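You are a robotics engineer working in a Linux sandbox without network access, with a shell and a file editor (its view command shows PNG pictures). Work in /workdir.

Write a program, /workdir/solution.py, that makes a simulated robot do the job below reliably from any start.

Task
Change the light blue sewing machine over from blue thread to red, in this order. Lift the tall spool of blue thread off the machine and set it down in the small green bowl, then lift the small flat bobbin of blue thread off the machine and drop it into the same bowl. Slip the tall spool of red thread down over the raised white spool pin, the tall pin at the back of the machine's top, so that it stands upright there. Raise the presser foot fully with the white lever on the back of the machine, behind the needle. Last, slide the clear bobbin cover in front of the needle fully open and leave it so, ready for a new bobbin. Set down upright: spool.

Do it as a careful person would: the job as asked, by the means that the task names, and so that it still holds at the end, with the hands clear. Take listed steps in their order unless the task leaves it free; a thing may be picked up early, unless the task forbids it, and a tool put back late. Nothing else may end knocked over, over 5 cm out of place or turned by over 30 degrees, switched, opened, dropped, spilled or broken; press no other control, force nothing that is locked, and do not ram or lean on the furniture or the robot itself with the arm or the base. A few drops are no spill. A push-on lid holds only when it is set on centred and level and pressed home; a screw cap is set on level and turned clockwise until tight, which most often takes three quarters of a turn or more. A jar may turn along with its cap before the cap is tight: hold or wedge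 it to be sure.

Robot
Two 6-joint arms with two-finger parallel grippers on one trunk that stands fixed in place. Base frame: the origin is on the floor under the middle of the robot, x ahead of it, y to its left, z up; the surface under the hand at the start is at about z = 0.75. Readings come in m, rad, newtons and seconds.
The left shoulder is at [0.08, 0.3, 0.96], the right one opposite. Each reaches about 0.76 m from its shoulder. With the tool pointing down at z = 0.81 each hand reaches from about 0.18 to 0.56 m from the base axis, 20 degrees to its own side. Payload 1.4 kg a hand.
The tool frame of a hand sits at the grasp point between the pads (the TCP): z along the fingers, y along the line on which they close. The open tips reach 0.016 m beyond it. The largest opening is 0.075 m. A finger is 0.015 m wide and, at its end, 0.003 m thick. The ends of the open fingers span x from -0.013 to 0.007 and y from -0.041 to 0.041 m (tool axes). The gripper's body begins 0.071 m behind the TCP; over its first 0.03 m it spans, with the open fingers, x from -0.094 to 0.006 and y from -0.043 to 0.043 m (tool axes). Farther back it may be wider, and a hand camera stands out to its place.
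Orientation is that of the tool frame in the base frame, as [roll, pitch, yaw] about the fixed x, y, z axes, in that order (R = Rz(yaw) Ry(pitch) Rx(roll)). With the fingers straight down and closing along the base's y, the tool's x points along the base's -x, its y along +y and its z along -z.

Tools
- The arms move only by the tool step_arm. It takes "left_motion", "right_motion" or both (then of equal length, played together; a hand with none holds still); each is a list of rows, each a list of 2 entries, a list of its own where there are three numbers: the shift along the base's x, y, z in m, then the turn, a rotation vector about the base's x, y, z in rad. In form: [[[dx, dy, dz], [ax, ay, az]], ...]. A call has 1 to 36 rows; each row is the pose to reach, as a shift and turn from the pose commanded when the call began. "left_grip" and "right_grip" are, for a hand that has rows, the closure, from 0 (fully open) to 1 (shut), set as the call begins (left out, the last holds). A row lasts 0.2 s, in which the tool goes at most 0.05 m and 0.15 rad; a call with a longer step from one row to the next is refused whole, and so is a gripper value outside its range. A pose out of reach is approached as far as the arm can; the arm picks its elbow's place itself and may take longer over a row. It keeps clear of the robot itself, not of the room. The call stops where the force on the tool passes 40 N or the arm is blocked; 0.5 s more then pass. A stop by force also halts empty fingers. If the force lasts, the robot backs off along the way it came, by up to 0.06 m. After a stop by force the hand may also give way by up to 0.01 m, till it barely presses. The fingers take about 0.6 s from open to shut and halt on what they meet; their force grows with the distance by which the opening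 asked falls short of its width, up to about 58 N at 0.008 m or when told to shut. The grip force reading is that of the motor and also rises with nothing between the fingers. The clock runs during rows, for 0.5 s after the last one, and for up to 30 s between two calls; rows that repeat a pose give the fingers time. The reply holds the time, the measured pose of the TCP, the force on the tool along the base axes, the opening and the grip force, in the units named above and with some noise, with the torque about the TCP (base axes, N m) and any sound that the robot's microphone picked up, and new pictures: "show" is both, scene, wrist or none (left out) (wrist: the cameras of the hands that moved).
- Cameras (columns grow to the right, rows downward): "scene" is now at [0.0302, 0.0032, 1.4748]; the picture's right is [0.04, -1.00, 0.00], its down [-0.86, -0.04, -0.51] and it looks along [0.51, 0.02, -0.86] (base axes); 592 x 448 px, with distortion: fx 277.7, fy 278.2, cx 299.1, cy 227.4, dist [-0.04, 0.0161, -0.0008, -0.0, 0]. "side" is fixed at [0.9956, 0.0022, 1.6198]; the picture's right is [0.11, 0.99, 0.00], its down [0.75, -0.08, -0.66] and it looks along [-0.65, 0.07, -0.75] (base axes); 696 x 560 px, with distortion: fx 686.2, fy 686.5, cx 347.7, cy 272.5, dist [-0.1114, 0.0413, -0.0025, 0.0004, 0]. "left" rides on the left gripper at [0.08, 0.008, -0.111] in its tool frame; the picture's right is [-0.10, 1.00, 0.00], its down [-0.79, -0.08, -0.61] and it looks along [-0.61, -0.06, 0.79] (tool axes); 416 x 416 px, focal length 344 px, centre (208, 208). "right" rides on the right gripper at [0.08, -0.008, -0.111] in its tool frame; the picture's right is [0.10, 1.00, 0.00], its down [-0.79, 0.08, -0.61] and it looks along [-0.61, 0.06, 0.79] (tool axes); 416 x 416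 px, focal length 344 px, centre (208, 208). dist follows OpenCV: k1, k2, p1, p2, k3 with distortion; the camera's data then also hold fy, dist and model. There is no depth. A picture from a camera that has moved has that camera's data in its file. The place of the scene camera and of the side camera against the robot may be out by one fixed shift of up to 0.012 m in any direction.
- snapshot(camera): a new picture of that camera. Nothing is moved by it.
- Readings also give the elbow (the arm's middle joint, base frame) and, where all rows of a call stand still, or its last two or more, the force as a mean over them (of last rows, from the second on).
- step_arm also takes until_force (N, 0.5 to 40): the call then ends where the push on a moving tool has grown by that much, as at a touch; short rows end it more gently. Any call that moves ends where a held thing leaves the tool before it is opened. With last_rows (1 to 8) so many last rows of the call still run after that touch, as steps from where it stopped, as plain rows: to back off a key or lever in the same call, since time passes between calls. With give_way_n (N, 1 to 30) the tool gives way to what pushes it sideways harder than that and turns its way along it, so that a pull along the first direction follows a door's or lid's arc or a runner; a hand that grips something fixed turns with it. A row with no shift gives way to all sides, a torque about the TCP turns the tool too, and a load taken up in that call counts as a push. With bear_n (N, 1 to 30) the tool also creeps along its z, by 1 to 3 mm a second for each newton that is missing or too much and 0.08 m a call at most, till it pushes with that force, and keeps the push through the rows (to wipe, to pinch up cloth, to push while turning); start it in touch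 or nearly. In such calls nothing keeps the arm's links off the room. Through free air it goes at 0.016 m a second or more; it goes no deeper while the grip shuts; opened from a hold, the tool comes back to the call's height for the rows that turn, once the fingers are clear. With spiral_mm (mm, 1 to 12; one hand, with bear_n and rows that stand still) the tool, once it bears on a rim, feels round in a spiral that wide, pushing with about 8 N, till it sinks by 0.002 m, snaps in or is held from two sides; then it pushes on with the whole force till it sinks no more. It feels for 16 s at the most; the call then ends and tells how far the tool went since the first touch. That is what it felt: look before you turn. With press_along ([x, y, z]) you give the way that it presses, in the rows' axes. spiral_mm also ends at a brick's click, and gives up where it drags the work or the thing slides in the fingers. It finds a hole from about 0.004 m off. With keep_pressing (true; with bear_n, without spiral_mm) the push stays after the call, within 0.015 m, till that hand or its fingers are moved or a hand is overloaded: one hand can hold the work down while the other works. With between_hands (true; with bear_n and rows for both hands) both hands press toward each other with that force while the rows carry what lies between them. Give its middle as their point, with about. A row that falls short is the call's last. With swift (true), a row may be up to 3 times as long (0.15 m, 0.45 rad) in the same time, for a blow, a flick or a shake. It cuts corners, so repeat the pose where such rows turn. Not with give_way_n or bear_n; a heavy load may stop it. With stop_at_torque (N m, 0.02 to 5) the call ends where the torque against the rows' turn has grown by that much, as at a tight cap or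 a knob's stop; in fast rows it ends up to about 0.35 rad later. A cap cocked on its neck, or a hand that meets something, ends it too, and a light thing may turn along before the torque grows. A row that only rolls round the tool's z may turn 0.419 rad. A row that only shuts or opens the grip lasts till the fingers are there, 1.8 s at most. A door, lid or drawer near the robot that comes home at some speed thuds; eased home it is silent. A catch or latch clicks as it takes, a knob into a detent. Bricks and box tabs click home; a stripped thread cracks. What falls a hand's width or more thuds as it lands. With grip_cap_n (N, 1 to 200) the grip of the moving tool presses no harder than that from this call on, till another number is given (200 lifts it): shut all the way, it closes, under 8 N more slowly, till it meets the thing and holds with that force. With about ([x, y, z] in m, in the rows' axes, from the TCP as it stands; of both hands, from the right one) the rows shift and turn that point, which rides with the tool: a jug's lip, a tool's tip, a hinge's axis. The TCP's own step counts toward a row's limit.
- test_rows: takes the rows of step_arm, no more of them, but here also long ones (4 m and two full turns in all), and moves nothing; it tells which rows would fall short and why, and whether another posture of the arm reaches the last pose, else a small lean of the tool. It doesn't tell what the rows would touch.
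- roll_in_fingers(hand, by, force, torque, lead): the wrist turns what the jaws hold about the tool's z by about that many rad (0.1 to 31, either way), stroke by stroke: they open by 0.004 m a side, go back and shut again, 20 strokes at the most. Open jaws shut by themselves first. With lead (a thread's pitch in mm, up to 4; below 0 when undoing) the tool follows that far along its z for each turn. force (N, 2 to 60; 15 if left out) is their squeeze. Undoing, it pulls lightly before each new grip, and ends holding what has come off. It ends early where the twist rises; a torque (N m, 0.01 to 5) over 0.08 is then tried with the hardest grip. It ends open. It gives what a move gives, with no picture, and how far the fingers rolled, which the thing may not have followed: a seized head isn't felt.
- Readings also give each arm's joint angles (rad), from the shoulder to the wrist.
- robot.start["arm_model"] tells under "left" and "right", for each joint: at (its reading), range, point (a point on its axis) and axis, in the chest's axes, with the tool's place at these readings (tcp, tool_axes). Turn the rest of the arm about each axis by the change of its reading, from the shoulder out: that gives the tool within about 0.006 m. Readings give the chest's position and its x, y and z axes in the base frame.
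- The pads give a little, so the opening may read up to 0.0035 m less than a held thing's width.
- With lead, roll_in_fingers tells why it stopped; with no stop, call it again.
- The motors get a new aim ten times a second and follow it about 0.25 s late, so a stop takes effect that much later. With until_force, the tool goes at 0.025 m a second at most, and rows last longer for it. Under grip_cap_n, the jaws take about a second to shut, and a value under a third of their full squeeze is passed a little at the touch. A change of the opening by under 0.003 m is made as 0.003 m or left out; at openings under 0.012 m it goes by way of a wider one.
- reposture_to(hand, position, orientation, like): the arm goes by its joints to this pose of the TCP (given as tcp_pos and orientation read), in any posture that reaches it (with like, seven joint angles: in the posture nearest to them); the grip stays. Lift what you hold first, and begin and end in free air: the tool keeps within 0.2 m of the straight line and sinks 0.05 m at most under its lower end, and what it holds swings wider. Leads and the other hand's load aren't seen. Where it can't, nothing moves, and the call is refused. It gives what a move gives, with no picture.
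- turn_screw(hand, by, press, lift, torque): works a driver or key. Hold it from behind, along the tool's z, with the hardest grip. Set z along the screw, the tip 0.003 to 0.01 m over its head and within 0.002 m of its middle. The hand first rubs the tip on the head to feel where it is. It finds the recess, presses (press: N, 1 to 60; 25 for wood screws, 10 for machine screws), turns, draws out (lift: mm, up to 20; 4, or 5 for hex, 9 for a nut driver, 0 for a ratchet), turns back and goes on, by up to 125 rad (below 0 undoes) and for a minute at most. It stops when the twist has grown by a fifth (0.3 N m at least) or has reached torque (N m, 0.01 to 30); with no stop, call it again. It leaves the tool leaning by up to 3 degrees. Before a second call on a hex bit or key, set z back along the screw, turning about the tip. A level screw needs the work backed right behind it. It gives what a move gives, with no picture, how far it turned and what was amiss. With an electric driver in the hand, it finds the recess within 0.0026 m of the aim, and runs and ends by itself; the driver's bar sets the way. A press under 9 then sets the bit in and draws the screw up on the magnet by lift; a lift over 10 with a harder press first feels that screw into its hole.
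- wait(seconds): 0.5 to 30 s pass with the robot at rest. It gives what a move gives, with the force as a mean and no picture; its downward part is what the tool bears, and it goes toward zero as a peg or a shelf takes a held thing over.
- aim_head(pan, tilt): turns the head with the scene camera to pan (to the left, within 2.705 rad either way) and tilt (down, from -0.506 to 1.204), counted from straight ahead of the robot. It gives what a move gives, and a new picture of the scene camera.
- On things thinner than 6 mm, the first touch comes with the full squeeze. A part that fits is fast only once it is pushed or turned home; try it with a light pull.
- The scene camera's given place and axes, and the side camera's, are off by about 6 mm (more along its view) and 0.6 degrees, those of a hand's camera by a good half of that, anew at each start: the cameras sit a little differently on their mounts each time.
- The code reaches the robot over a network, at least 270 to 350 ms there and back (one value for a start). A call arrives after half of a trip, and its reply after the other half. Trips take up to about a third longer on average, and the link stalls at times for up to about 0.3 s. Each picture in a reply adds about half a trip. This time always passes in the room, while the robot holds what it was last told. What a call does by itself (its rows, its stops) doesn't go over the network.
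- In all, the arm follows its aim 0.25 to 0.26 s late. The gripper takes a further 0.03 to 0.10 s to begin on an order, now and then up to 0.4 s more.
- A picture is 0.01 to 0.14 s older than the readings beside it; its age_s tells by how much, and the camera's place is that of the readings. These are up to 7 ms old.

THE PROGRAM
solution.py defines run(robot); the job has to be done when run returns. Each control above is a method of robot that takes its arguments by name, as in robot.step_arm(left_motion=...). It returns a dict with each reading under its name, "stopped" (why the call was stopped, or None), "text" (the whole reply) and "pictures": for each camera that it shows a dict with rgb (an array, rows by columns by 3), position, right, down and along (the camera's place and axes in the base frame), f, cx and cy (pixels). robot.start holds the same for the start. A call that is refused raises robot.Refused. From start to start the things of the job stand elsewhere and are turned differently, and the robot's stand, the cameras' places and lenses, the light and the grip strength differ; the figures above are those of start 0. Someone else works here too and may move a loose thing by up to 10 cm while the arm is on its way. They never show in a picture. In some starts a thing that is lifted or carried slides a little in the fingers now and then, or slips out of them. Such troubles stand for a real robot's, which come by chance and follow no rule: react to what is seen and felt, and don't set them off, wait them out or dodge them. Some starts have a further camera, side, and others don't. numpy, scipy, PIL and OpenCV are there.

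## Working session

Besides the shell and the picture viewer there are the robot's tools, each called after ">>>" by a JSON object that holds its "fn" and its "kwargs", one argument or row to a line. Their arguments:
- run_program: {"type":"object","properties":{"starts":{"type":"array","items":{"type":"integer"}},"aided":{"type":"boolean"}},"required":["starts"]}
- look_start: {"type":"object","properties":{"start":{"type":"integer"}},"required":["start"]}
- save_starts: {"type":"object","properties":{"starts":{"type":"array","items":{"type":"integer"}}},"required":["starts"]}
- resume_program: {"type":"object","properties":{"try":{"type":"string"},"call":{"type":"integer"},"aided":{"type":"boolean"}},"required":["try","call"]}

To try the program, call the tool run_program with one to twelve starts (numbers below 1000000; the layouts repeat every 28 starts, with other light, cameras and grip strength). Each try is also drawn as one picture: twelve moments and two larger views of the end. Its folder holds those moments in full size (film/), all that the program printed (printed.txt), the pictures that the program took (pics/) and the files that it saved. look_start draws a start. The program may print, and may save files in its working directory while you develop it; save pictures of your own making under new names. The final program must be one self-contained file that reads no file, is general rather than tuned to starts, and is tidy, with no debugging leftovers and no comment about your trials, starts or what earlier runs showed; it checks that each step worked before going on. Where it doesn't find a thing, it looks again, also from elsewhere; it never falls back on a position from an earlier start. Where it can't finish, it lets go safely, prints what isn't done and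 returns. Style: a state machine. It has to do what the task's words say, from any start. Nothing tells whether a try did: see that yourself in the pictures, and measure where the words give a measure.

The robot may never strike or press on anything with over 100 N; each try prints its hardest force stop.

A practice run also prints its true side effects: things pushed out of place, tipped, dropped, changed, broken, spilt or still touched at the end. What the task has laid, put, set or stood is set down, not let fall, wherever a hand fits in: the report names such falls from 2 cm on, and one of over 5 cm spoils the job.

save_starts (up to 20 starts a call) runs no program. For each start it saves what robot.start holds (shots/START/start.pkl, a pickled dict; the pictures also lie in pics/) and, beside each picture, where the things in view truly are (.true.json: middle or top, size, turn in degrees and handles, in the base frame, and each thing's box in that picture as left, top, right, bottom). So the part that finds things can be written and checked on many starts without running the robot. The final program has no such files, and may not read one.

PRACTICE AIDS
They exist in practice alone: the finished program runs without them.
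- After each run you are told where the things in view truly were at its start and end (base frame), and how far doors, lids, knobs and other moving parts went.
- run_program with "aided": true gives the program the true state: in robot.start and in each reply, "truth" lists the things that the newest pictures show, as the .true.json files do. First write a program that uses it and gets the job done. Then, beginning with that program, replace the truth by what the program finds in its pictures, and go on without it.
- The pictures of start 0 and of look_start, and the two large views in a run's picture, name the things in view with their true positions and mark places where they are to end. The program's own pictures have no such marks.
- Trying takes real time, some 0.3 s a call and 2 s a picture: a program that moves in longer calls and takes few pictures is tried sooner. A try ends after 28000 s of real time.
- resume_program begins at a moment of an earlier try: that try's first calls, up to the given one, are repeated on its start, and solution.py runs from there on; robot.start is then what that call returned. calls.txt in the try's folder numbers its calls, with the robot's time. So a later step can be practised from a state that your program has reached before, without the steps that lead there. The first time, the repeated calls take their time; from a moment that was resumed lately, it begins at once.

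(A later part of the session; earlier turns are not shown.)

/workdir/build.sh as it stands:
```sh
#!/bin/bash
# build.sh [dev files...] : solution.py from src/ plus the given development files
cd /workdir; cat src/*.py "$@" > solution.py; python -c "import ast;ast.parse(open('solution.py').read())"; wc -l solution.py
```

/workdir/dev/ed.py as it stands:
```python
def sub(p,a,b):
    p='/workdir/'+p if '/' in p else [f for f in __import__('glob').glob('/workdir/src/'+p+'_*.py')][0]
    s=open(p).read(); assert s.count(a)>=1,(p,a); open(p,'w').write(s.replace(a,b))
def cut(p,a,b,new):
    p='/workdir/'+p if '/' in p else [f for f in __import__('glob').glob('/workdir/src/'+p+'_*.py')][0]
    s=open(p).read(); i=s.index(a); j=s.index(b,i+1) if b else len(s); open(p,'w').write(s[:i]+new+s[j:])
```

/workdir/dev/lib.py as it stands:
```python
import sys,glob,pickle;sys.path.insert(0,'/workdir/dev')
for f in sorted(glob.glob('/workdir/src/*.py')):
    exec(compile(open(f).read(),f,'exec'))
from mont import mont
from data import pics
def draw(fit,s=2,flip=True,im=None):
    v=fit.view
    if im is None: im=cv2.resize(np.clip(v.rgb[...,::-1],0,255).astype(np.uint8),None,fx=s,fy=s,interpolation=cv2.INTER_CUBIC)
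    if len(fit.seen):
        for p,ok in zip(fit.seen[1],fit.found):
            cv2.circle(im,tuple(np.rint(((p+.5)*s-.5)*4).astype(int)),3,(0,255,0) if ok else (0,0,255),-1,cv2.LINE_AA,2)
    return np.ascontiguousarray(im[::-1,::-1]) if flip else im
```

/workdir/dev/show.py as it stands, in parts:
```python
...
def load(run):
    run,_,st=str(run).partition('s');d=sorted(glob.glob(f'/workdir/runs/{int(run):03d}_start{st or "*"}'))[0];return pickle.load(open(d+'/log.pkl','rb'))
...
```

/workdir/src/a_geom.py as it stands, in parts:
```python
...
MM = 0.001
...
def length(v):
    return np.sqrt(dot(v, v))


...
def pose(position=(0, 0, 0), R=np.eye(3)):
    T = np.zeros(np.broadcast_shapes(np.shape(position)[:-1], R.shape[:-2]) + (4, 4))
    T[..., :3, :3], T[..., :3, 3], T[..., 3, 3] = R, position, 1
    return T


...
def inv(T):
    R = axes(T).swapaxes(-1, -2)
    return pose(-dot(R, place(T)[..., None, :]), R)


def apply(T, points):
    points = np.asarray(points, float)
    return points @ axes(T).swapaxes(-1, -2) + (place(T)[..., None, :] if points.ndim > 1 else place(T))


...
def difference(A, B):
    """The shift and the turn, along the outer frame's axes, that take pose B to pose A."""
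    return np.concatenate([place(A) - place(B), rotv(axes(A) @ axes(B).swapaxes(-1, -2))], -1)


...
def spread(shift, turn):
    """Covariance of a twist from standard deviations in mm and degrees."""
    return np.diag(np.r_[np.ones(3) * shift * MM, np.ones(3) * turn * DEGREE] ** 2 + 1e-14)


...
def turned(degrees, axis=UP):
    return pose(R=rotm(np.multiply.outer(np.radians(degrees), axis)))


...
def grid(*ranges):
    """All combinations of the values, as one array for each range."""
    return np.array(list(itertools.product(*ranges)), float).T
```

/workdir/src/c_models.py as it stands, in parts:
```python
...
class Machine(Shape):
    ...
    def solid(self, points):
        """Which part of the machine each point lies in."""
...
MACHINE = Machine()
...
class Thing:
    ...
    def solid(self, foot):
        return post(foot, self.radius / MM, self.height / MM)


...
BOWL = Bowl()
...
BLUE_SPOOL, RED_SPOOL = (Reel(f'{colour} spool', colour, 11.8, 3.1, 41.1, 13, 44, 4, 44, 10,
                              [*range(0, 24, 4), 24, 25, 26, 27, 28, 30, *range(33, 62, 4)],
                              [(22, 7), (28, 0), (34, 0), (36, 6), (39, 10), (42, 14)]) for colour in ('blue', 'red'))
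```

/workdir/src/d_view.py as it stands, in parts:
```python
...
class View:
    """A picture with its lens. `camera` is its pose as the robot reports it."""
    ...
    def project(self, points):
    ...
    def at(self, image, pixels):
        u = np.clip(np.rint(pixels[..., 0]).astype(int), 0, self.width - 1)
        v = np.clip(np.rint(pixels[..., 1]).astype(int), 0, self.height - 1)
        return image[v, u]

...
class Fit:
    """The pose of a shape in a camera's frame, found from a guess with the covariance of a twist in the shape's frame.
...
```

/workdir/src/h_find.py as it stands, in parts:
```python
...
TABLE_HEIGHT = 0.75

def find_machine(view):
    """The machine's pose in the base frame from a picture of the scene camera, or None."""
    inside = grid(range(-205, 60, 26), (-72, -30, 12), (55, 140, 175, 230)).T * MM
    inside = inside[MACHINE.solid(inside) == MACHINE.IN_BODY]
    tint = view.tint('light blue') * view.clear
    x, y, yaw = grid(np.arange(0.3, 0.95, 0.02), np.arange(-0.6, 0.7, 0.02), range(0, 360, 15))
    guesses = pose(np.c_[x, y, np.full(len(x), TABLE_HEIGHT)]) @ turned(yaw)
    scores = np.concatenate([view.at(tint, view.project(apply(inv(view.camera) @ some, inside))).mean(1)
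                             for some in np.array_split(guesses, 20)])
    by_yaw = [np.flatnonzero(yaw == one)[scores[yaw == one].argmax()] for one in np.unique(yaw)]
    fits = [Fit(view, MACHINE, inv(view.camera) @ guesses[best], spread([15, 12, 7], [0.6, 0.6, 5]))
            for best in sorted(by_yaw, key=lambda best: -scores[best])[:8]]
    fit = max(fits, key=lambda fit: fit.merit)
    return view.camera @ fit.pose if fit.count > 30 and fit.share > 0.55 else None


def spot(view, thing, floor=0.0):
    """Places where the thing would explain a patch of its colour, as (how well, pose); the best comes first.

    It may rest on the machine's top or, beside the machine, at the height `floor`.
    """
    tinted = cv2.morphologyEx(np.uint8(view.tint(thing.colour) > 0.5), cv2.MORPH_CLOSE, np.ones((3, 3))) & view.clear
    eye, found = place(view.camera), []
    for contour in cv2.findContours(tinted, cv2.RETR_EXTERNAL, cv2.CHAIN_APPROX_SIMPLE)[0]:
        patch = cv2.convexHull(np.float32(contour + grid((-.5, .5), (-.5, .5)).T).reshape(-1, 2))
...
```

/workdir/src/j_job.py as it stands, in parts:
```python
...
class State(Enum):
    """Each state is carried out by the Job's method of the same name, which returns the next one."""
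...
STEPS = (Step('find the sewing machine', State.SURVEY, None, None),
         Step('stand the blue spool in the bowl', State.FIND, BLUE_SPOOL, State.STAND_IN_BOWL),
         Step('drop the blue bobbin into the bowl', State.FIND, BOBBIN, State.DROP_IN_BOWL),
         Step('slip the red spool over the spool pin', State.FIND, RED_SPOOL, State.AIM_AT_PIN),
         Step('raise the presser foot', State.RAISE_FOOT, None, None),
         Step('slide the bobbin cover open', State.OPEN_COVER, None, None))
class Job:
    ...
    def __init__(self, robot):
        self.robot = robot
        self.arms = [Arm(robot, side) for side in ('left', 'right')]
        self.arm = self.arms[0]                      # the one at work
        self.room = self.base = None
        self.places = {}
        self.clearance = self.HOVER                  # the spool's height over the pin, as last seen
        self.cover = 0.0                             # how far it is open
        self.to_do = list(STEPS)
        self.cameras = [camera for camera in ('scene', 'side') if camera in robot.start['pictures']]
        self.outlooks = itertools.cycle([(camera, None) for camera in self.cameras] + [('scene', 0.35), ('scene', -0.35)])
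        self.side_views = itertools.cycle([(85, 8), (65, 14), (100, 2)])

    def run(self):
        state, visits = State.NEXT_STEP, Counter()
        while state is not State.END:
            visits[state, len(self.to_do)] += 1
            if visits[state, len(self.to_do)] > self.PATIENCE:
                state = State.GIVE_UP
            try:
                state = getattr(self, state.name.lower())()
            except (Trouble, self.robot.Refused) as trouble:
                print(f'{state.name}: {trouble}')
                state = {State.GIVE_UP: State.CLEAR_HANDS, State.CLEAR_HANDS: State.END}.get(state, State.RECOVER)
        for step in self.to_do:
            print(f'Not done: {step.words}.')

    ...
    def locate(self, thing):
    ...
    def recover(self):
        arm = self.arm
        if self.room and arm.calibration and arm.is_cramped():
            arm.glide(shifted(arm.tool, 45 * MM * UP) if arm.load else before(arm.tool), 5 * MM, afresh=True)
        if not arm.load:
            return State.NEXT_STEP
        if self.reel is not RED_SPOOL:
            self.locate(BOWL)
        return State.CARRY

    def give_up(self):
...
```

```bash
cd /workdir/dev && python - <<'E'
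from ed import *
cut('h','def find_machine(','def spot(','''def find_machine(view):
    """The machine's pose in the base frame from a picture of the scene camera, or None."""
    inside = grid(range(-205, 60, 26), (-72, -30, 12), (55, 140, 175, 230)).T * MM
    inside = inside[MACHINE.solid(inside) == MACHINE.IN_BODY]
    tint = np.sqrt(view.tint('light blue')) * view.clear
    x, y, yaw = grid(np.arange(0.3, 0.95, 0.02), np.arange(-0.6, 0.7, 0.02), range(0, 360, 15))
    guesses = pose(np.c_[x, y, np.full(len(x), TABLE_HEIGHT)]) @ turned(yaw)
    scores = np.concatenate([view.at(tint, view.project(apply(inv(view.camera) @ some, inside))).mean(1)
                             for some in np.array_split(guesses, 20)])
    fits = []
    for _ in range(24):
        best = scores.argmax()
        scores[(np.hypot(x - x[best], y - y[best]) < 0.035) & (yaw == yaw[best])] = 0
        fits.append(Fit(view, MACHINE, inv(view.camera) @ guesses[best], spread([15, 12, 7], [0.6, 0.6, 5])))
    fit = max(fits, key=lambda fit: fit.merit)
    return view.camera @ fit.pose if fit.count > 30 and fit.share > 0.55 else None


''')
E
cat > /tmp/t.py <<'E'
from show import *
import time
np.set_printoptions(linewidth=200,suppress=True,precision=0)
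S=pickle.load(open('/tmp/scene.pkl','rb'));part=int(sys.argv[1])
F=[];_i=Fit.__init__
def init(s,*a,**k): _i(s,*a,**k);F.append(s)
Fit.__init__=init
t=time.time();E=[]
for n,p,M in S[part::2]:
    F.clear();v=View(p);T=find_machine(v)
    err=lambda T: difference(T,M)
    ok=np.array([length(err(v.camera@f.pose)[:3])<.03 and length(err(v.camera@f.pose)[3:])<.1 for f in F]);m=np.array([f.merit for f in F])
    good=T is not None and ok[m.argmax()]
    ratio=m[ok].max(initial=0)/m[~ok].max(initial=1)
    if not good or ratio<1.2: print(n,'None' if T is None else err(T)*np.repeat([1e3,57],3),'ratio %.2f'%ratio,ok.sum(),'first',ok.argmax(),flush=True)
print(time.time()-t)
E
(python - 0 < /tmp/t.py > /tmp/o0 & python - 1 < /tmp/t.py > /tmp/o1; wait); cat /tmp/o0 /tmp/o1
```

```text
rs90 [ -1. -12.   7.  -1.  -0.  -0.] ratio 1.16 7 first 1
rs60 [ 3.  9. 14.  0.  1. -0.] ratio 1.13 9 first 2
rs47 [ 0.  5. -4. -0. -0. -0.] ratio 1.18 8 first 1
s200 None ratio 0.00 0 first 0
s312 None ratio 0.00 0 first 0
s340 None ratio 0.00 0 first 0
s4 None ratio 0.00 0 first 0
s452 None ratio 0.00 0 first 0
s536 None ratio 0.00 0 first 0
s592 None ratio 0.00 0 first 0
s60 None ratio 0.00 0 first 0
288.9687988758087
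s116 None ratio 1.35 1 first 11
s144 None ratio 0.00 0 first 0
s172 None ratio 2.88 1 first 15
s228 None ratio 0.00 0 first 0
s256 None ratio 0.00 0 first 0
s284 None ratio 0.00 0 first 0
s32 None ratio 0.38 1 first 9
s368 None ratio 0.00 0 first 0
s396 None ratio 0.00 0 first 0
s424 None ratio 0.00 0 first 0
s480 None ratio 0.00 0 first 0
s508 None ratio 0.00 0 first 0
s564 None ratio 0.00 0 first 0
s88 None ratio 0.00 0 first 0
259.5489640235901
```

```bash
cd /workdir/dev && python - <<'E'
from ed import *
sub('j','''        self.to_do = list(STEPS)
''','''        self.to_do = list(STEPS)
        self.visits = Counter()                      # by state and step
''')
sub('j','''        state, visits = State.NEXT_STEP, Counter()
        while state is not State.END:
            visits[state, len(self.to_do)] += 1
            if visits[state, len(self.to_do)] > self.PATIENCE:''','''        state = State.NEXT_STEP
        while state is not State.END:
            self.visits[state, len(self.to_do)] += 1
            if self.visits[state, len(self.to_do)] > self.PATIENCE:''')
sub('j','''        if self.reel is not RED_SPOOL:
            self.locate(BOWL)
        return State.CARRY''','''        if self.reel is not RED_SPOOL:
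            self.locate(BOWL)
        needs_new_grip = self.visits[State.RECOVER, len(self.to_do)] % 3 == 0
        return State.STAND_ON_TOP if needs_new_grip else State.CARRY''')
E
cd /workdir && ./build.sh dev/hook.py
```

```text
2050 solution.py
```

>>> {"fn": "run_program", "kwargs": {
  "starts": [256,132,139,137,118,117,136,141,131,128,133,135],
  "aided": true
}}

```text
start 256: the program ran to its end; ended at 446 s after 182 calls; force stops 0; side effects: none; picture: runs/038_start256/film.png
truly, at the start (base frame, m): thread spool middle [0.554, 0.436, 1.008], turned 45.0 degrees; small bowl middle [0.439, 0.103, 0.773], turned -45.0 degrees; wound bobbin middle [0.584, 0.434, 0.996], turned 45.0 degrees; thread spool middle [0.494, 0.574, 0.772], turned 68.0 degrees; spool pin seat top [0.554, 0.436, 0.986], turned 45.0 degrees; presser foot lever middle [0.419, 0.361, 0.885], turned to -0.0 degrees (shut 0.0, open 55.0); bobbin cover middle [0.491, 0.291, 0.816], slid to 0.0 (shut 0.0, open 0.034); presser foot middle [0.451, 0.327, 0.843], slid to -0.0 (shut 0.0, open 0.008); needle bar middle [0.462, 0.319, 0.873], slid to 0.0003 (shut 0.0, open 0.022); sewing machine middle [0.521, 0.36, 0.875], turned 45.0 degrees; stitch dial middle [0.561, 0.321, 0.947], turned to 40.0 degrees (shut 0.0, open 280.0); accessory drawer middle [0.566, 0.375, 0.767], slid to 0.0 (shut 0.0, open 0.06); wound bobbin middle [0.612, 0.216, 0.756], turned 45.0 degrees; reverse lever middle [0.614, 0.384, 0.851], slid to -0.0 (shut 0.0, open 0.012); power switch middle [0.639, 0.44, 0.853], slid to -0.0 (shut 0.0, open 0.01); handwheel middle [0.624, 0.464, 0.94], turned to -0.0 degrees (shut 0.0, open 360.0)
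truly, at the end (base frame, m): thread spool middle [0.44, 0.103, 0.779], turned 38.0 degrees; small bowl middle [0.439, 0.103, 0.773], turned -45.0 degrees; wound bobbin middle [0.422, 0.118, 0.765], turned 11.0 degrees; thread spool middle [0.554, 0.435, 1.008], turned 80.0 degrees; spool pin seat top [0.553, 0.435, 0.986], turned 46.0 degrees; presser foot lever middle [0.419, 0.359, 0.913], turned to 54.9 degrees (shut 0.0, open 55.0); bobbin cover middle [0.516, 0.266, 0.816], slid to 0.034 (shut 0.0, open 0.034); needle bar middle [0.463, 0.317, 0.873], slid to 0.0004 (shut 0.0, open 0.022); presser foot middle [0.452, 0.325, 0.851], slid to 0.0078 (shut 0.0, open 0.008); stitch dial middle [0.562, 0.32, 0.947], turned to 40.0 degrees (shut 0.0, open 280.0); spool pin middle [0.553, 0.435, 1.01], slid to 0.032 (shut 0.0, open 0.032); sewing machine middle [0.521, 0.359, 0.875], turned 46.0 degrees; winder spindle middle [0.584, 0.434, 0.995], turned to 0.3 degrees (shut 0.0, open 360.0); handwheel middle [0.624, 0.464, 0.94], turned to 0.0 degrees (shut 0.0, open 360.0); reverse lever middle [0.614, 0.383, 0.851], slid to -0.0 (shut 0.0, open 0.012); accessory drawer middle [0.567, 0.374, 0.767], slid to 0.0 (shut 0.0, open 0.06)
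truly, parts that move: presser foot lever turns from 0 (shut) to 55 (open) degrees: -0 at the start, -0 to 55 on the way, 54.9 at the end; bobbin cover slides from 0 (shut) to 34 (open) mm: 0 at the start, 0 to 34 on the way, 34 at the end; presser foot slides from 0 (shut) to 8 (open) mm: -0 at the start, -0 to 7.8 on the way, 7.8 at the end; needle bar slides from 0 (shut) to 22 (open) mm: 0.3 at the start, 0.2 to 0.4 on the way, 0.4 at the end; stitch dial turns from 0 (shut) to 280 (open) degrees: 40 at the start, 40 to 40 on the way, 40 at the end; accessory drawer slides from 0 (shut) to 60 (open) mm: 0 at the start, 0 to 0 on the way, 0 at the end; reverse lever slides from 0 (shut) to 12 (open) mm: -0 at the start, -0 to -0 on the way, -0 at the end; power switch slides from 0 (shut) to 10 (open) mm: -0 at the start, -0 to -0 on the way, -0 at the end

start 132: the program ran to its end; ended at 581 s after 222 calls; force stops 0; side effects: none; picture: runs/038_start132/film.png
truly, at the start (base frame, m): thread spool middle [0.7, -0.033, 1.008], turned 0.0 degrees; small bowl middle [0.337, -0.227, 0.773], turned 165.0 degrees; wound bobbin middle [0.72, -0.056, 0.996], turned 0.0 degrees; thread spool middle [0.741, 0.046, 0.772], turned 154.0 degrees; spool pin seat top [0.7, -0.033, 0.986], turned 0.0 degrees; presser foot lever middle [0.551, 0.009, 0.885], turned to -0.0 degrees (shut 0.0, open 55.0); bobbin cover middle [0.553, -0.091, 0.816], slid to 0.0 (shut 0.0, open 0.034); wound bobbin middle [0.585, -0.23, 0.756], turned 0.0 degrees; empty bobbin middle [0.595, -0.35, 0.756], turned 0.0 degrees; stitch dial middle [0.624, -0.12, 0.947], turned to 40.0 degrees (shut 0.0, open 280.0); presser foot middle [0.55, -0.038, 0.843],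 slid to -0.0 (shut 0.0, open 0.008); sewing machine middle [0.623, -0.063, 0.875], turned 0.0 degrees; dotted cotton patch middle [0.652, -0.486, 0.751], its own corners [[0.589, -0.574, 0.751], [0.717, -0.568, 0.751], [0.712, -0.401, 0.751], [0.585, -0.408, 0.752]], 100% lying open; reverse lever middle [0.705, -0.113, 0.851], slid to -0.0 (shut 0.0, open 0.012); accessory drawer middle [0.665, -0.085, 0.767], slid to 0.0 (shut 0.0, open 0.06); thread spool middle [0.775, -0.34, 0.772], turned 0.0 degrees
truly, at the end (base frame, m): thread spool middle [0.339, -0.223, 0.779], turned 48.0 degrees; small bowl middle [0.337, -0.227, 0.773], turned 165.0 degrees; wound bobbin middle [0.328, -0.243, 0.763], turned 5.0 degrees; thread spool middle [0.699, -0.033, 1.008], turned 115.0 degrees; spool pin seat top [0.7, -0.033, 0.986], turned 0.0 degrees; presser foot lever middle [0.551, 0.01, 0.913], turned to 54.9 degrees (shut 0.0, open 55.0); bobbin cover middle [0.553, -0.125, 0.816], slid to 0.034 (shut 0.0, open 0.034); tension dial middle [0.567, -0.105, 0.954], turned to 80.0 degrees (shut 0.0, open 160.0); stitch dial middle [0.624, -0.12, 0.947], turned to 40.0 degrees (shut 0.0, open 280.0); needle bar middle [0.552, -0.051, 0.873], slid to 0.0002 (shut 0.0, open 0.022); presser foot middle [0.55, -0.038, 0.851], slid to 0.0078 (shut 0.0, open 0.008); wound bobbin middle [0.585, -0.23, 0.756], turned 0.0 degrees; empty bobbin middle [0.595, -0.35, 0.756], turned 0.0 degrees
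truly, parts that move: presser foot lever turns from 0 (shut) to 55 (open) degrees: -0 at the start, -0 to 55 on the way, 54.9 at the end; bobbin cover slides from 0 (shut) to 34 (open) mm: 0 at the start, 0 to 34 on the way, 34 at the end; stitch dial turns from 0 (shut) to 280 (open) degrees: 40 at the start, 40 to 40 on the way, 40 at the end; presser foot slides from 0 (shut) to 8 (open) mm: -0 at the start, -0 to 7.8 on the way, 7.8 at the end; reverse lever slides from 0 (shut) to 12 (open) mm: -0 at the start, -0 to -0 on the way, -0 at the end; accessory drawer slides from 0 (shut) to 60 (open) mm: 0 at the start, 0 to 0 on the way, 0 at the end; handwheel turns from 0 (shut) to 360 (open) degrees: -0 at the start, -0 to -0 on the way, -0 at the end; power switch slides from 0 (shut) to 10 (open) mm: -0 at the start, -0 to -0 on the way, -0 at the end
GRASP: the blue spool is not where it was

start 139: the program ran to its end; ended at 562 s after 201 calls; force stops 0; side effects: none; picture: runs/038_start139/film.png
truly, at the start (base frame, m): thread spool middle [0.7, 0.017, 1.008], turned 0.0 degrees; small bowl middle [0.363, -0.027, 0.773], turned 137.0 degrees; wound bobbin middle [0.72, -0.006, 0.996], turned 0.0 degrees; thread spool middle [0.753, 0.088, 0.772], turned -93.0 degrees; spool pin seat top [0.7, 0.017, 0.986], turned 0.0 degrees; presser foot lever middle [0.551, 0.059, 0.885], turned to -0.0 degrees (shut 0.0, open 55.0); bobbin cover middle [0.553, -0.041, 0.816], slid to 0.0 (shut 0.0, open 0.034); empty bobbin middle [0.595, -0.3, 0.756], turned 0.0 degrees; wound bobbin middle [0.585, -0.18, 0.756], turned 0.0 degrees; tension dial middle [0.567, -0.054, 0.954], turned to 80.0 degrees (shut 0.0, open 160.0); dotted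 cotton patch middle [0.652, -0.436, 0.751], its own corners [[0.589, -0.524, 0.751], [0.717, -0.518, 0.751], [0.712, -0.351, 0.751], [0.585, -0.358, 0.752]], 100% lying open; stitch dial middle [0.624, -0.07, 0.947], turned to 40.0 degrees (shut 0.0, open 280.0); presser foot middle [0.55, 0.012, 0.843], slid to -0.0 (shut 0.0, open 0.008); sewing machine middle [0.623, -0.013, 0.875], turned 0.0 degrees; reverse lever middle [0.705, -0.063, 0.851], slid to -0.0 (shut 0.0, open 0.012); thread spool middle [0.775, -0.29, 0.772], turned 0.0 degrees
truly, at the end (base frame, m): thread spool middle [0.362, -0.028, 0.779], turned 64.0 degrees; small bowl middle [0.363, -0.027, 0.773], turned 137.0 degrees; wound bobbin middle [0.339, -0.029, 0.766], turned -42.0 degrees; thread spool middle [0.699, 0.018, 1.008], turned -80.0 degrees; spool pin seat top [0.7, 0.017, 0.986], turned 0.0 degrees; presser foot lever middle [0.551, 0.06, 0.913], turned to 54.9 degrees (shut 0.0, open 55.0); bobbin cover middle [0.553, -0.075, 0.816], slid to 0.034 (shut 0.0, open 0.034); tension dial middle [0.567, -0.055, 0.954], turned to 80.0 degrees (shut 0.0, open 160.0); stitch dial middle [0.624, -0.07, 0.947], turned to 40.0 degrees (shut 0.0, open 280.0); empty bobbin middle [0.595, -0.3, 0.756], turned 0.0 degrees; needle bar middle [0.552, -0.001, 0.873], slid to 0.0003 (shut 0.0, open 0.022); wound bobbin middle [0.585, -0.18, 0.756], turned 0.0 degrees; presser foot middle [0.55, 0.012, 0.851], slid to 0.0078 (shut 0.0, open 0.008)
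truly, parts that move: presser foot lever turns from 0 (shut) to 55 (open) degrees: -0 at the start, -0 to 55 on the way, 54.9 at the end; bobbin cover slides from 0 (shut) to 34 (open) mm: 0 at the start, 0 to 34 on the way, 34 at the end; tension dial turns from 0 (shut) to 160 (open) degrees: 80 at the start, 80 to 80 on the way, 80 at the end; stitch dial turns from 0 (shut) to 280 (open) degrees: 40 at the start, 40 to 40 on the way, 40 at the end; presser foot slides from 0 (shut) to 8 (open) mm: -0 at the start, -0 to 7.8 on the way, 7.8 at the end; reverse lever slides from 0 (shut) to 12 (open) mm: -0 at the start, -0 to -0 on the way, -0 at the end; spool pin slides from 0 (shut) to 32 (open) mm: 32 at the start, 32 to 32 on the way, 32 at the end; winder spindle turns from 0 (shut) to 360 (open) degrees: -0 at the start, -1.3 to -0 on the way, -1.3 at the end

start 137: the program ran to its end; ended at 479 s after 192 calls; force stops 0; side effects: none; picture: runs/038_start137/film.png
truly, at the start (base frame, m): thread spool middle [0.65, -0.083, 1.008], turned 0.0 degrees; small bowl middle [0.362, -0.246, 0.773], turned 85.0 degrees; wound bobbin middle [0.67, -0.106, 0.996], turned 0.0 degrees; thread spool middle [0.679, 0.021, 0.772], turned -10.0 degrees; spool pin seat top [0.65, -0.083, 0.986], turned 0.0 degrees; presser foot lever middle [0.501, -0.041, 0.885], turned to -0.0 degrees (shut 0.0, open 55.0); bobbin cover middle [0.503, -0.141, 0.816], slid to 0.0 (shut 0.0, open 0.034); wound bobbin middle [0.535, -0.28, 0.756], turned 0.0 degrees; empty bobbin middle [0.545, -0.4, 0.756], turned 0.0 degrees; stitch dial middle [0.574, -0.17, 0.947], turned to 40.0 degrees (shut 0.0, open 280.0); presser foot middle [0.5, -0.088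, 0.843], slid to -0.0 (shut 0.0, open 0.008); sewing machine middle [0.573, -0.113, 0.875], turned 0.0 degrees; dotted cotton patch middle [0.602, -0.536, 0.751], its own corners [[0.539, -0.624, 0.751], [0.667, -0.618, 0.751], [0.662, -0.451, 0.751], [0.535, -0.458, 0.752]], 100% lying open; winder spindle middle [0.67, -0.106, 0.995], turned to -0.0 degrees (shut 0.0, open 360.0); power switch middle [0.713, -0.141, 0.853], slid to -0.0 (shut 0.0, open 0.01); spool pin middle [0.65, -0.083, 1.01], slid to 0.032 (shut 0.0, open 0.032)
truly, at the end (base frame, m): thread spool middle [0.36, -0.247, 0.779], turned -73.0 degrees; small bowl middle [0.362, -0.246, 0.773], turned 85.0 degrees; wound bobbin middle [0.35, -0.264, 0.767], turned -30.0 degrees; thread spool middle [0.649, -0.084, 1.008], turned 30.0 degrees; spool pin seat top [0.65, -0.083, 0.986], turned 0.0 degrees; presser foot lever middle [0.501, -0.04, 0.913], turned to 54.9 degrees (shut 0.0, open 55.0); bobbin cover middle [0.503, -0.175, 0.816], slid to 0.034 (shut 0.0, open 0.034); tension dial middle [0.517, -0.155, 0.954], turned to 80.0 degrees (shut 0.0, open 160.0); stitch dial middle [0.574, -0.17, 0.947], turned to 40.0 degrees (shut 0.0, open 280.0); needle bar middle [0.502, -0.101, 0.873], slid to 0.0003 (shut 0.0, open 0.022); presser foot middle [0.5, -0.088, 0.851], slid to 0.0078 (shut 0.0, open 0.008); wound bobbin middle [0.535, -0.28, 0.756], turned 0.0 degrees; sewing machine middle [0.573, -0.114, 0.875], turned 0.0 degrees; empty bobbin middle [0.545, -0.4, 0.756], turned 0.0 degrees; spool pin middle [0.65, -0.083, 1.009], slid to 0.031 (shut 0.0, open 0.032); winder spindle middle [0.67, -0.106, 0.995], turned to -1.2 degrees (shut 0.0, open 360.0)
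truly, parts that move: presser foot lever turns from 0 (shut) to 55 (open) degrees: -0 at the start, -0 to 55 on the way, 54.9 at the end; bobbin cover slides from 0 (shut) to 34 (open) mm: 0 at the start, 0 to 34 on the way, 34 at the end; stitch dial turns from 0 (shut) to 280 (open) degrees: 40 at the start, 40 to 40 on the way, 40 at the end; presser foot slides from 0 (shut) to 8 (open) mm: -0 at the start, -0 to 7.8 on the way, 7.8 at the end; winder spindle turns from 0 (shut) to 360 (open) degrees: -0 at the start, -1.2 to -0 on the way, -1.2 at the end; power switch slides from 0 (shut) to 10 (open) mm: -0 at the start, -0 to -0 on the way, -0 at the end; spool pin slides from 0 (shut) to 32 (open) mm: 32 at the start, 31 to 32 on the way, 31 at the end; handwheel turns from 0 (shut) to 360 (open) degrees: -0 at the start, -0 to -0 on the way, 0 at the end
GRASP: the red spool is not where it was

start 118: the program ran to its end; ended at 588 s after 242 calls; force stops 0; side effects: none; picture: runs/038_start118/film.png
truly, at the start (base frame, m): thread spool middle [0.65, -0.083, 1.008], turned 0.0 degrees; small bowl middle [0.406, -0.252, 0.773], turned -3.0 degrees; wound bobbin middle [0.67, -0.106, 0.996], turned 0.0 degrees; thread spool middle [0.669, -0.001, 0.772], turned 4.0 degrees; spool pin seat top [0.65, -0.083, 0.986], turned 0.0 degrees; presser foot lever middle [0.501, -0.041, 0.885], turned to -0.0 degrees (shut 0.0, open 55.0); bobbin cover middle [0.503, -0.141, 0.816], slid to 0.0 (shut 0.0, open 0.034); wound bobbin middle [0.535, -0.28, 0.756], turned 0.0 degrees; stitch dial middle [0.574, -0.17, 0.947], turned to 40.0 degrees (shut 0.0, open 280.0); presser foot middle [0.5, -0.088, 0.843], slid to -0.0 (shut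 0.0, open 0.008); sewing machine middle [0.573, -0.113, 0.875], turned 0.0 degrees; dotted cotton patch middle [0.602, -0.536, 0.751], its own corners [[0.539, -0.624, 0.751], [0.667, -0.618, 0.751], [0.662, -0.451, 0.751], [0.535, -0.458, 0.752]], 100% lying open; winder spindle middle [0.67, -0.106, 0.995], turned to -0.0 degrees (shut 0.0, open 360.0); thread spool middle [0.725, -0.39, 0.772], turned 0.0 degrees; pedal plug middle [0.718, -0.135, 0.809], turned 90.0 degrees; handwheel middle [0.72, -0.113, 0.94], turned to -0.0 degrees (shut 0.0, open 360.0)
truly, at the end (base frame, m): thread spool middle [0.405, -0.251, 0.779], turned -62.0 degrees; small bowl middle [0.406, -0.252, 0.773], turned -3.0 degrees; wound bobbin middle [0.393, -0.272, 0.766], turned 13.0 degrees; thread spool middle [0.649, -0.083, 1.008], turned -88.0 degrees; spool pin seat top [0.65, -0.083, 0.986], turned 0.0 degrees; presser foot lever middle [0.501, -0.04, 0.913], turned to 54.9 degrees (shut 0.0, open 55.0); bobbin cover middle [0.503, -0.175, 0.816], slid to 0.034 (shut 0.0, open 0.034); tension dial middle [0.517, -0.155, 0.954], turned to 80.0 degrees (shut 0.0, open 160.0); stitch dial middle [0.574, -0.17, 0.947], turned to 40.0 degrees (shut 0.0, open 280.0); needle bar middle [0.502, -0.101, 0.873], slid to 0.0001 (shut 0.0, open 0.022); presser foot middle [0.5, -0.088, 0.851], slid to 0.0078 (shut 0.0, open 0.008); wound bobbin middle [0.535, -0.28, 0.756], turned 0.0 degrees; sewing machine middle [0.573, -0.114, 0.875], turned 0.0 degrees; empty bobbin middle [0.545, -0.4, 0.756], turned 0.0 degrees; winder spindle middle [0.67, -0.106, 0.995], turned to 1.9 degrees (shut 0.0, open 360.0)
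truly, parts that move: presser foot lever turns from 0 (shut) to 55 (open) degrees: -0 at the start, -0 to 55 on the way, 54.9 at the end; bobbin cover slides from 0 (shut) to 34 (open) mm: 0 at the start, 0 to 34 on the way, 34 at the end; stitch dial turns from 0 (shut) to 280 (open) degrees: 40 at the start, 40 to 40 on the way, 40 at the end; presser foot slides from 0 (shut) to 8 (open) mm: -0 at the start, -0 to 7.8 on the way, 7.8 at the end; winder spindle turns from 0 (shut) to 360 (open) degrees: -0 at the start, -0 to 1.9 on the way, 1.9 at the end; handwheel turns from 0 (shut) to 360 (open) degrees: -0 at the start, -0 to -0 on the way, -0 at the end; tension dial turns from 0 (shut) to 160 (open) degrees: 80 at the start, 80 to 80 on the way, 80 at the end; reverse lever slides from 0 (shut) to 12 (open) mm: -0 at the start, -0 to -0 on the way, -0 at the end

start 117: the program ran to its end; ended at 606 s after 232 calls; force stops 0; side effects: none; picture: runs/038_start117/film.png
truly, at the start (base frame, m): thread spool middle [0.65, -0.083, 1.008], turned 0.0 degrees; small bowl middle [0.3, -0.06, 0.773], turned -71.0 degrees; wound bobbin middle [0.67, -0.106, 0.996], turned 0.0 degrees; thread spool middle [0.686, 0.023, 0.772], turned -77.0 degrees; spool pin seat top [0.65, -0.083, 0.986], turned 0.0 degrees; presser foot lever middle [0.501, -0.041, 0.885], turned to -0.0 degrees (shut 0.0, open 55.0); bobbin cover middle [0.503, -0.141, 0.816], slid to 0.0 (shut 0.0, open 0.034); wound bobbin middle [0.535, -0.28, 0.756], turned 0.0 degrees; stitch dial middle [0.574, -0.17, 0.947], turned to 40.0 degrees (shut 0.0, open 280.0); presser foot middle [0.5, -0.088, 0.843], slid to -0.0 (shut 0.0, open 0.008); sewing machine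 middle [0.573, -0.113, 0.875], turned 0.0 degrees; dotted cotton patch middle [0.602, -0.536, 0.751], its own corners [[0.539, -0.624, 0.751], [0.667, -0.618, 0.751], [0.662, -0.451, 0.751], [0.535, -0.458, 0.752]], 100% lying open; winder spindle middle [0.67, -0.106, 0.995], turned to -0.0 degrees (shut 0.0, open 360.0); power switch middle [0.713, -0.141, 0.853], slid to -0.0 (shut 0.0, open 0.01); thread spool middle [0.725, -0.39, 0.772], turned 0.0 degrees; pedal plug middle [0.718, -0.135, 0.809], turned 90.0 degrees
truly, at the end (base frame, m): thread spool middle [0.3, -0.057, 0.779], turned 67.0 degrees; small bowl middle [0.3, -0.06, 0.773], turned -71.0 degrees; wound bobbin middle [0.297, -0.081, 0.767], turned -8.0 degrees; thread spool middle [0.65, -0.083, 1.008], turned 140.0 degrees; spool pin seat top [0.65, -0.083, 0.986], turned 0.0 degrees; presser foot lever middle [0.501, -0.04, 0.913], turned to 54.9 degrees (shut 0.0, open 55.0); bobbin cover middle [0.503, -0.175, 0.816], slid to 0.034 (shut 0.0, open 0.034); tension dial middle [0.517, -0.155, 0.954], turned to 80.0 degrees (shut 0.0, open 160.0); stitch dial middle [0.574, -0.17, 0.947], turned to 40.0 degrees (shut 0.0, open 280.0); needle bar middle [0.502, -0.101, 0.873], slid to 0.0004 (shut 0.0, open 0.022); presser foot middle [0.5, -0.088, 0.851], slid to 0.0078 (shut 0.0, open 0.008); wound bobbin middle [0.535, -0.28, 0.756], turned 0.0 degrees; sewing machine middle [0.573, -0.114, 0.875], turned 0.0 degrees; empty bobbin middle [0.545, -0.4, 0.756], turned 0.0 degrees; winder spindle middle [0.67, -0.106, 0.995], turned to -0.4 degrees (shut 0.0, open 360.0)
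truly, parts that move: presser foot lever turns from 0 (shut) to 55 (open) degrees: -0 at the start, -0 to 55 on the way, 54.9 at the end; bobbin cover slides from 0 (shut) to 34 (open) mm: 0 at the start, 0 to 34 on the way, 34 at the end; stitch dial turns from 0 (shut) to 280 (open) degrees: 40 at the start, 40 to 40 on the way, 40 at the end; presser foot slides from 0 (shut) to 8 (open) mm: -0 at the start, -0 to 7.8 on the way, 7.8 at the end; winder spindle turns from 0 (shut) to 360 (open) degrees: -0 at the start, -0.4 to -0 on the way, -0.4 at the end; power switch slides from 0 (shut) to 10 (open) mm: -0 at the start, -0 to -0 on the way, -0 at the end; handwheel turns from 0 (shut) to 360 (open) degrees: -0 at the start, -0 to -0 on the way, -0 at the end; tension dial turns from 0 (shut) to 160 (open) degrees: 80 at the start, 80 to 80 on the way, 80 at the end
AIM_AT_PIN: the other hand's camera does not make out the spool

start 136: the program ran to its end; ended at 525 s after 199 calls; force stops 0; side effects: none; picture: runs/038_start136/film.png
truly, at the start (base frame, m): thread spool middle [0.65, 0.017, 1.008], turned 0.0 degrees; small bowl middle [0.341, 0.034, 0.773], turned 130.0 degrees; wound bobbin middle [0.67, -0.006, 0.996], turned 0.0 degrees; thread spool middle [0.665, 0.105, 0.772], turned -6.0 degrees; spool pin seat top [0.65, 0.017, 0.986], turned 0.0 degrees; presser foot lever middle [0.501, 0.059, 0.885], turned to -0.0 degrees (shut 0.0, open 55.0); bobbin cover middle [0.503, -0.041, 0.816], slid to 0.0 (shut 0.0, open 0.034); empty bobbin middle [0.545, -0.3, 0.756], turned 0.0 degrees; wound bobbin middle [0.535, -0.18, 0.756], turned 0.0 degrees; dotted cotton patch middle [0.602, -0.436, 0.751], its own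 corners [[0.539, -0.524, 0.751], [0.667, -0.518, 0.751], [0.662, -0.351, 0.751], [0.535, -0.358, 0.752]], 100% lying open; stitch dial middle [0.574, -0.07, 0.947], turned to 40.0 degrees (shut 0.0, open 280.0); presser foot middle [0.5, 0.012, 0.843], slid to -0.0 (shut 0.0, open 0.008); thread spool middle [0.725, -0.29, 0.772], turned 0.0 degrees; sewing machine middle [0.573, -0.013, 0.875], turned 0.0 degrees; reverse lever middle [0.655, -0.063, 0.851], slid to -0.0 (shut 0.0, open 0.012); accessory drawer middle [0.615, -0.035, 0.767], slid to 0.0 (shut 0.0, open 0.06)
truly, at the end (base frame, m): thread spool middle [0.339, 0.033, 0.779], turned -66.0 degrees; small bowl middle [0.341, 0.034, 0.773], turned 130.0 degrees; wound bobbin middle [0.332, 0.015, 0.767], turned -11.0 degrees; thread spool middle [0.649, 0.018, 1.008], turned 13.0 degrees; spool pin seat top [0.65, 0.017, 0.986], turned 0.0 degrees; presser foot lever middle [0.501, 0.06, 0.913], turned to 54.9 degrees (shut 0.0, open 55.0); bobbin cover middle [0.503, -0.075, 0.816], slid to 0.0339 (shut 0.0, open 0.034); tension dial middle [0.517, -0.055, 0.954], turned to 80.0 degrees (shut 0.0, open 160.0); stitch dial middle [0.574, -0.07, 0.947], turned to 40.0 degrees (shut 0.0, open 280.0); empty bobbin middle [0.545, -0.3, 0.756], turned 0.0 degrees; wound bobbin middle [0.535, -0.18, 0.756], turned 0.0 degrees; needle bar middle [0.502, -0.001, 0.873], slid to 0.0002 (shut 0.0, open 0.022); presser foot middle [0.5, 0.012, 0.851], slid to 0.0078 (shut 0.0, open 0.008)
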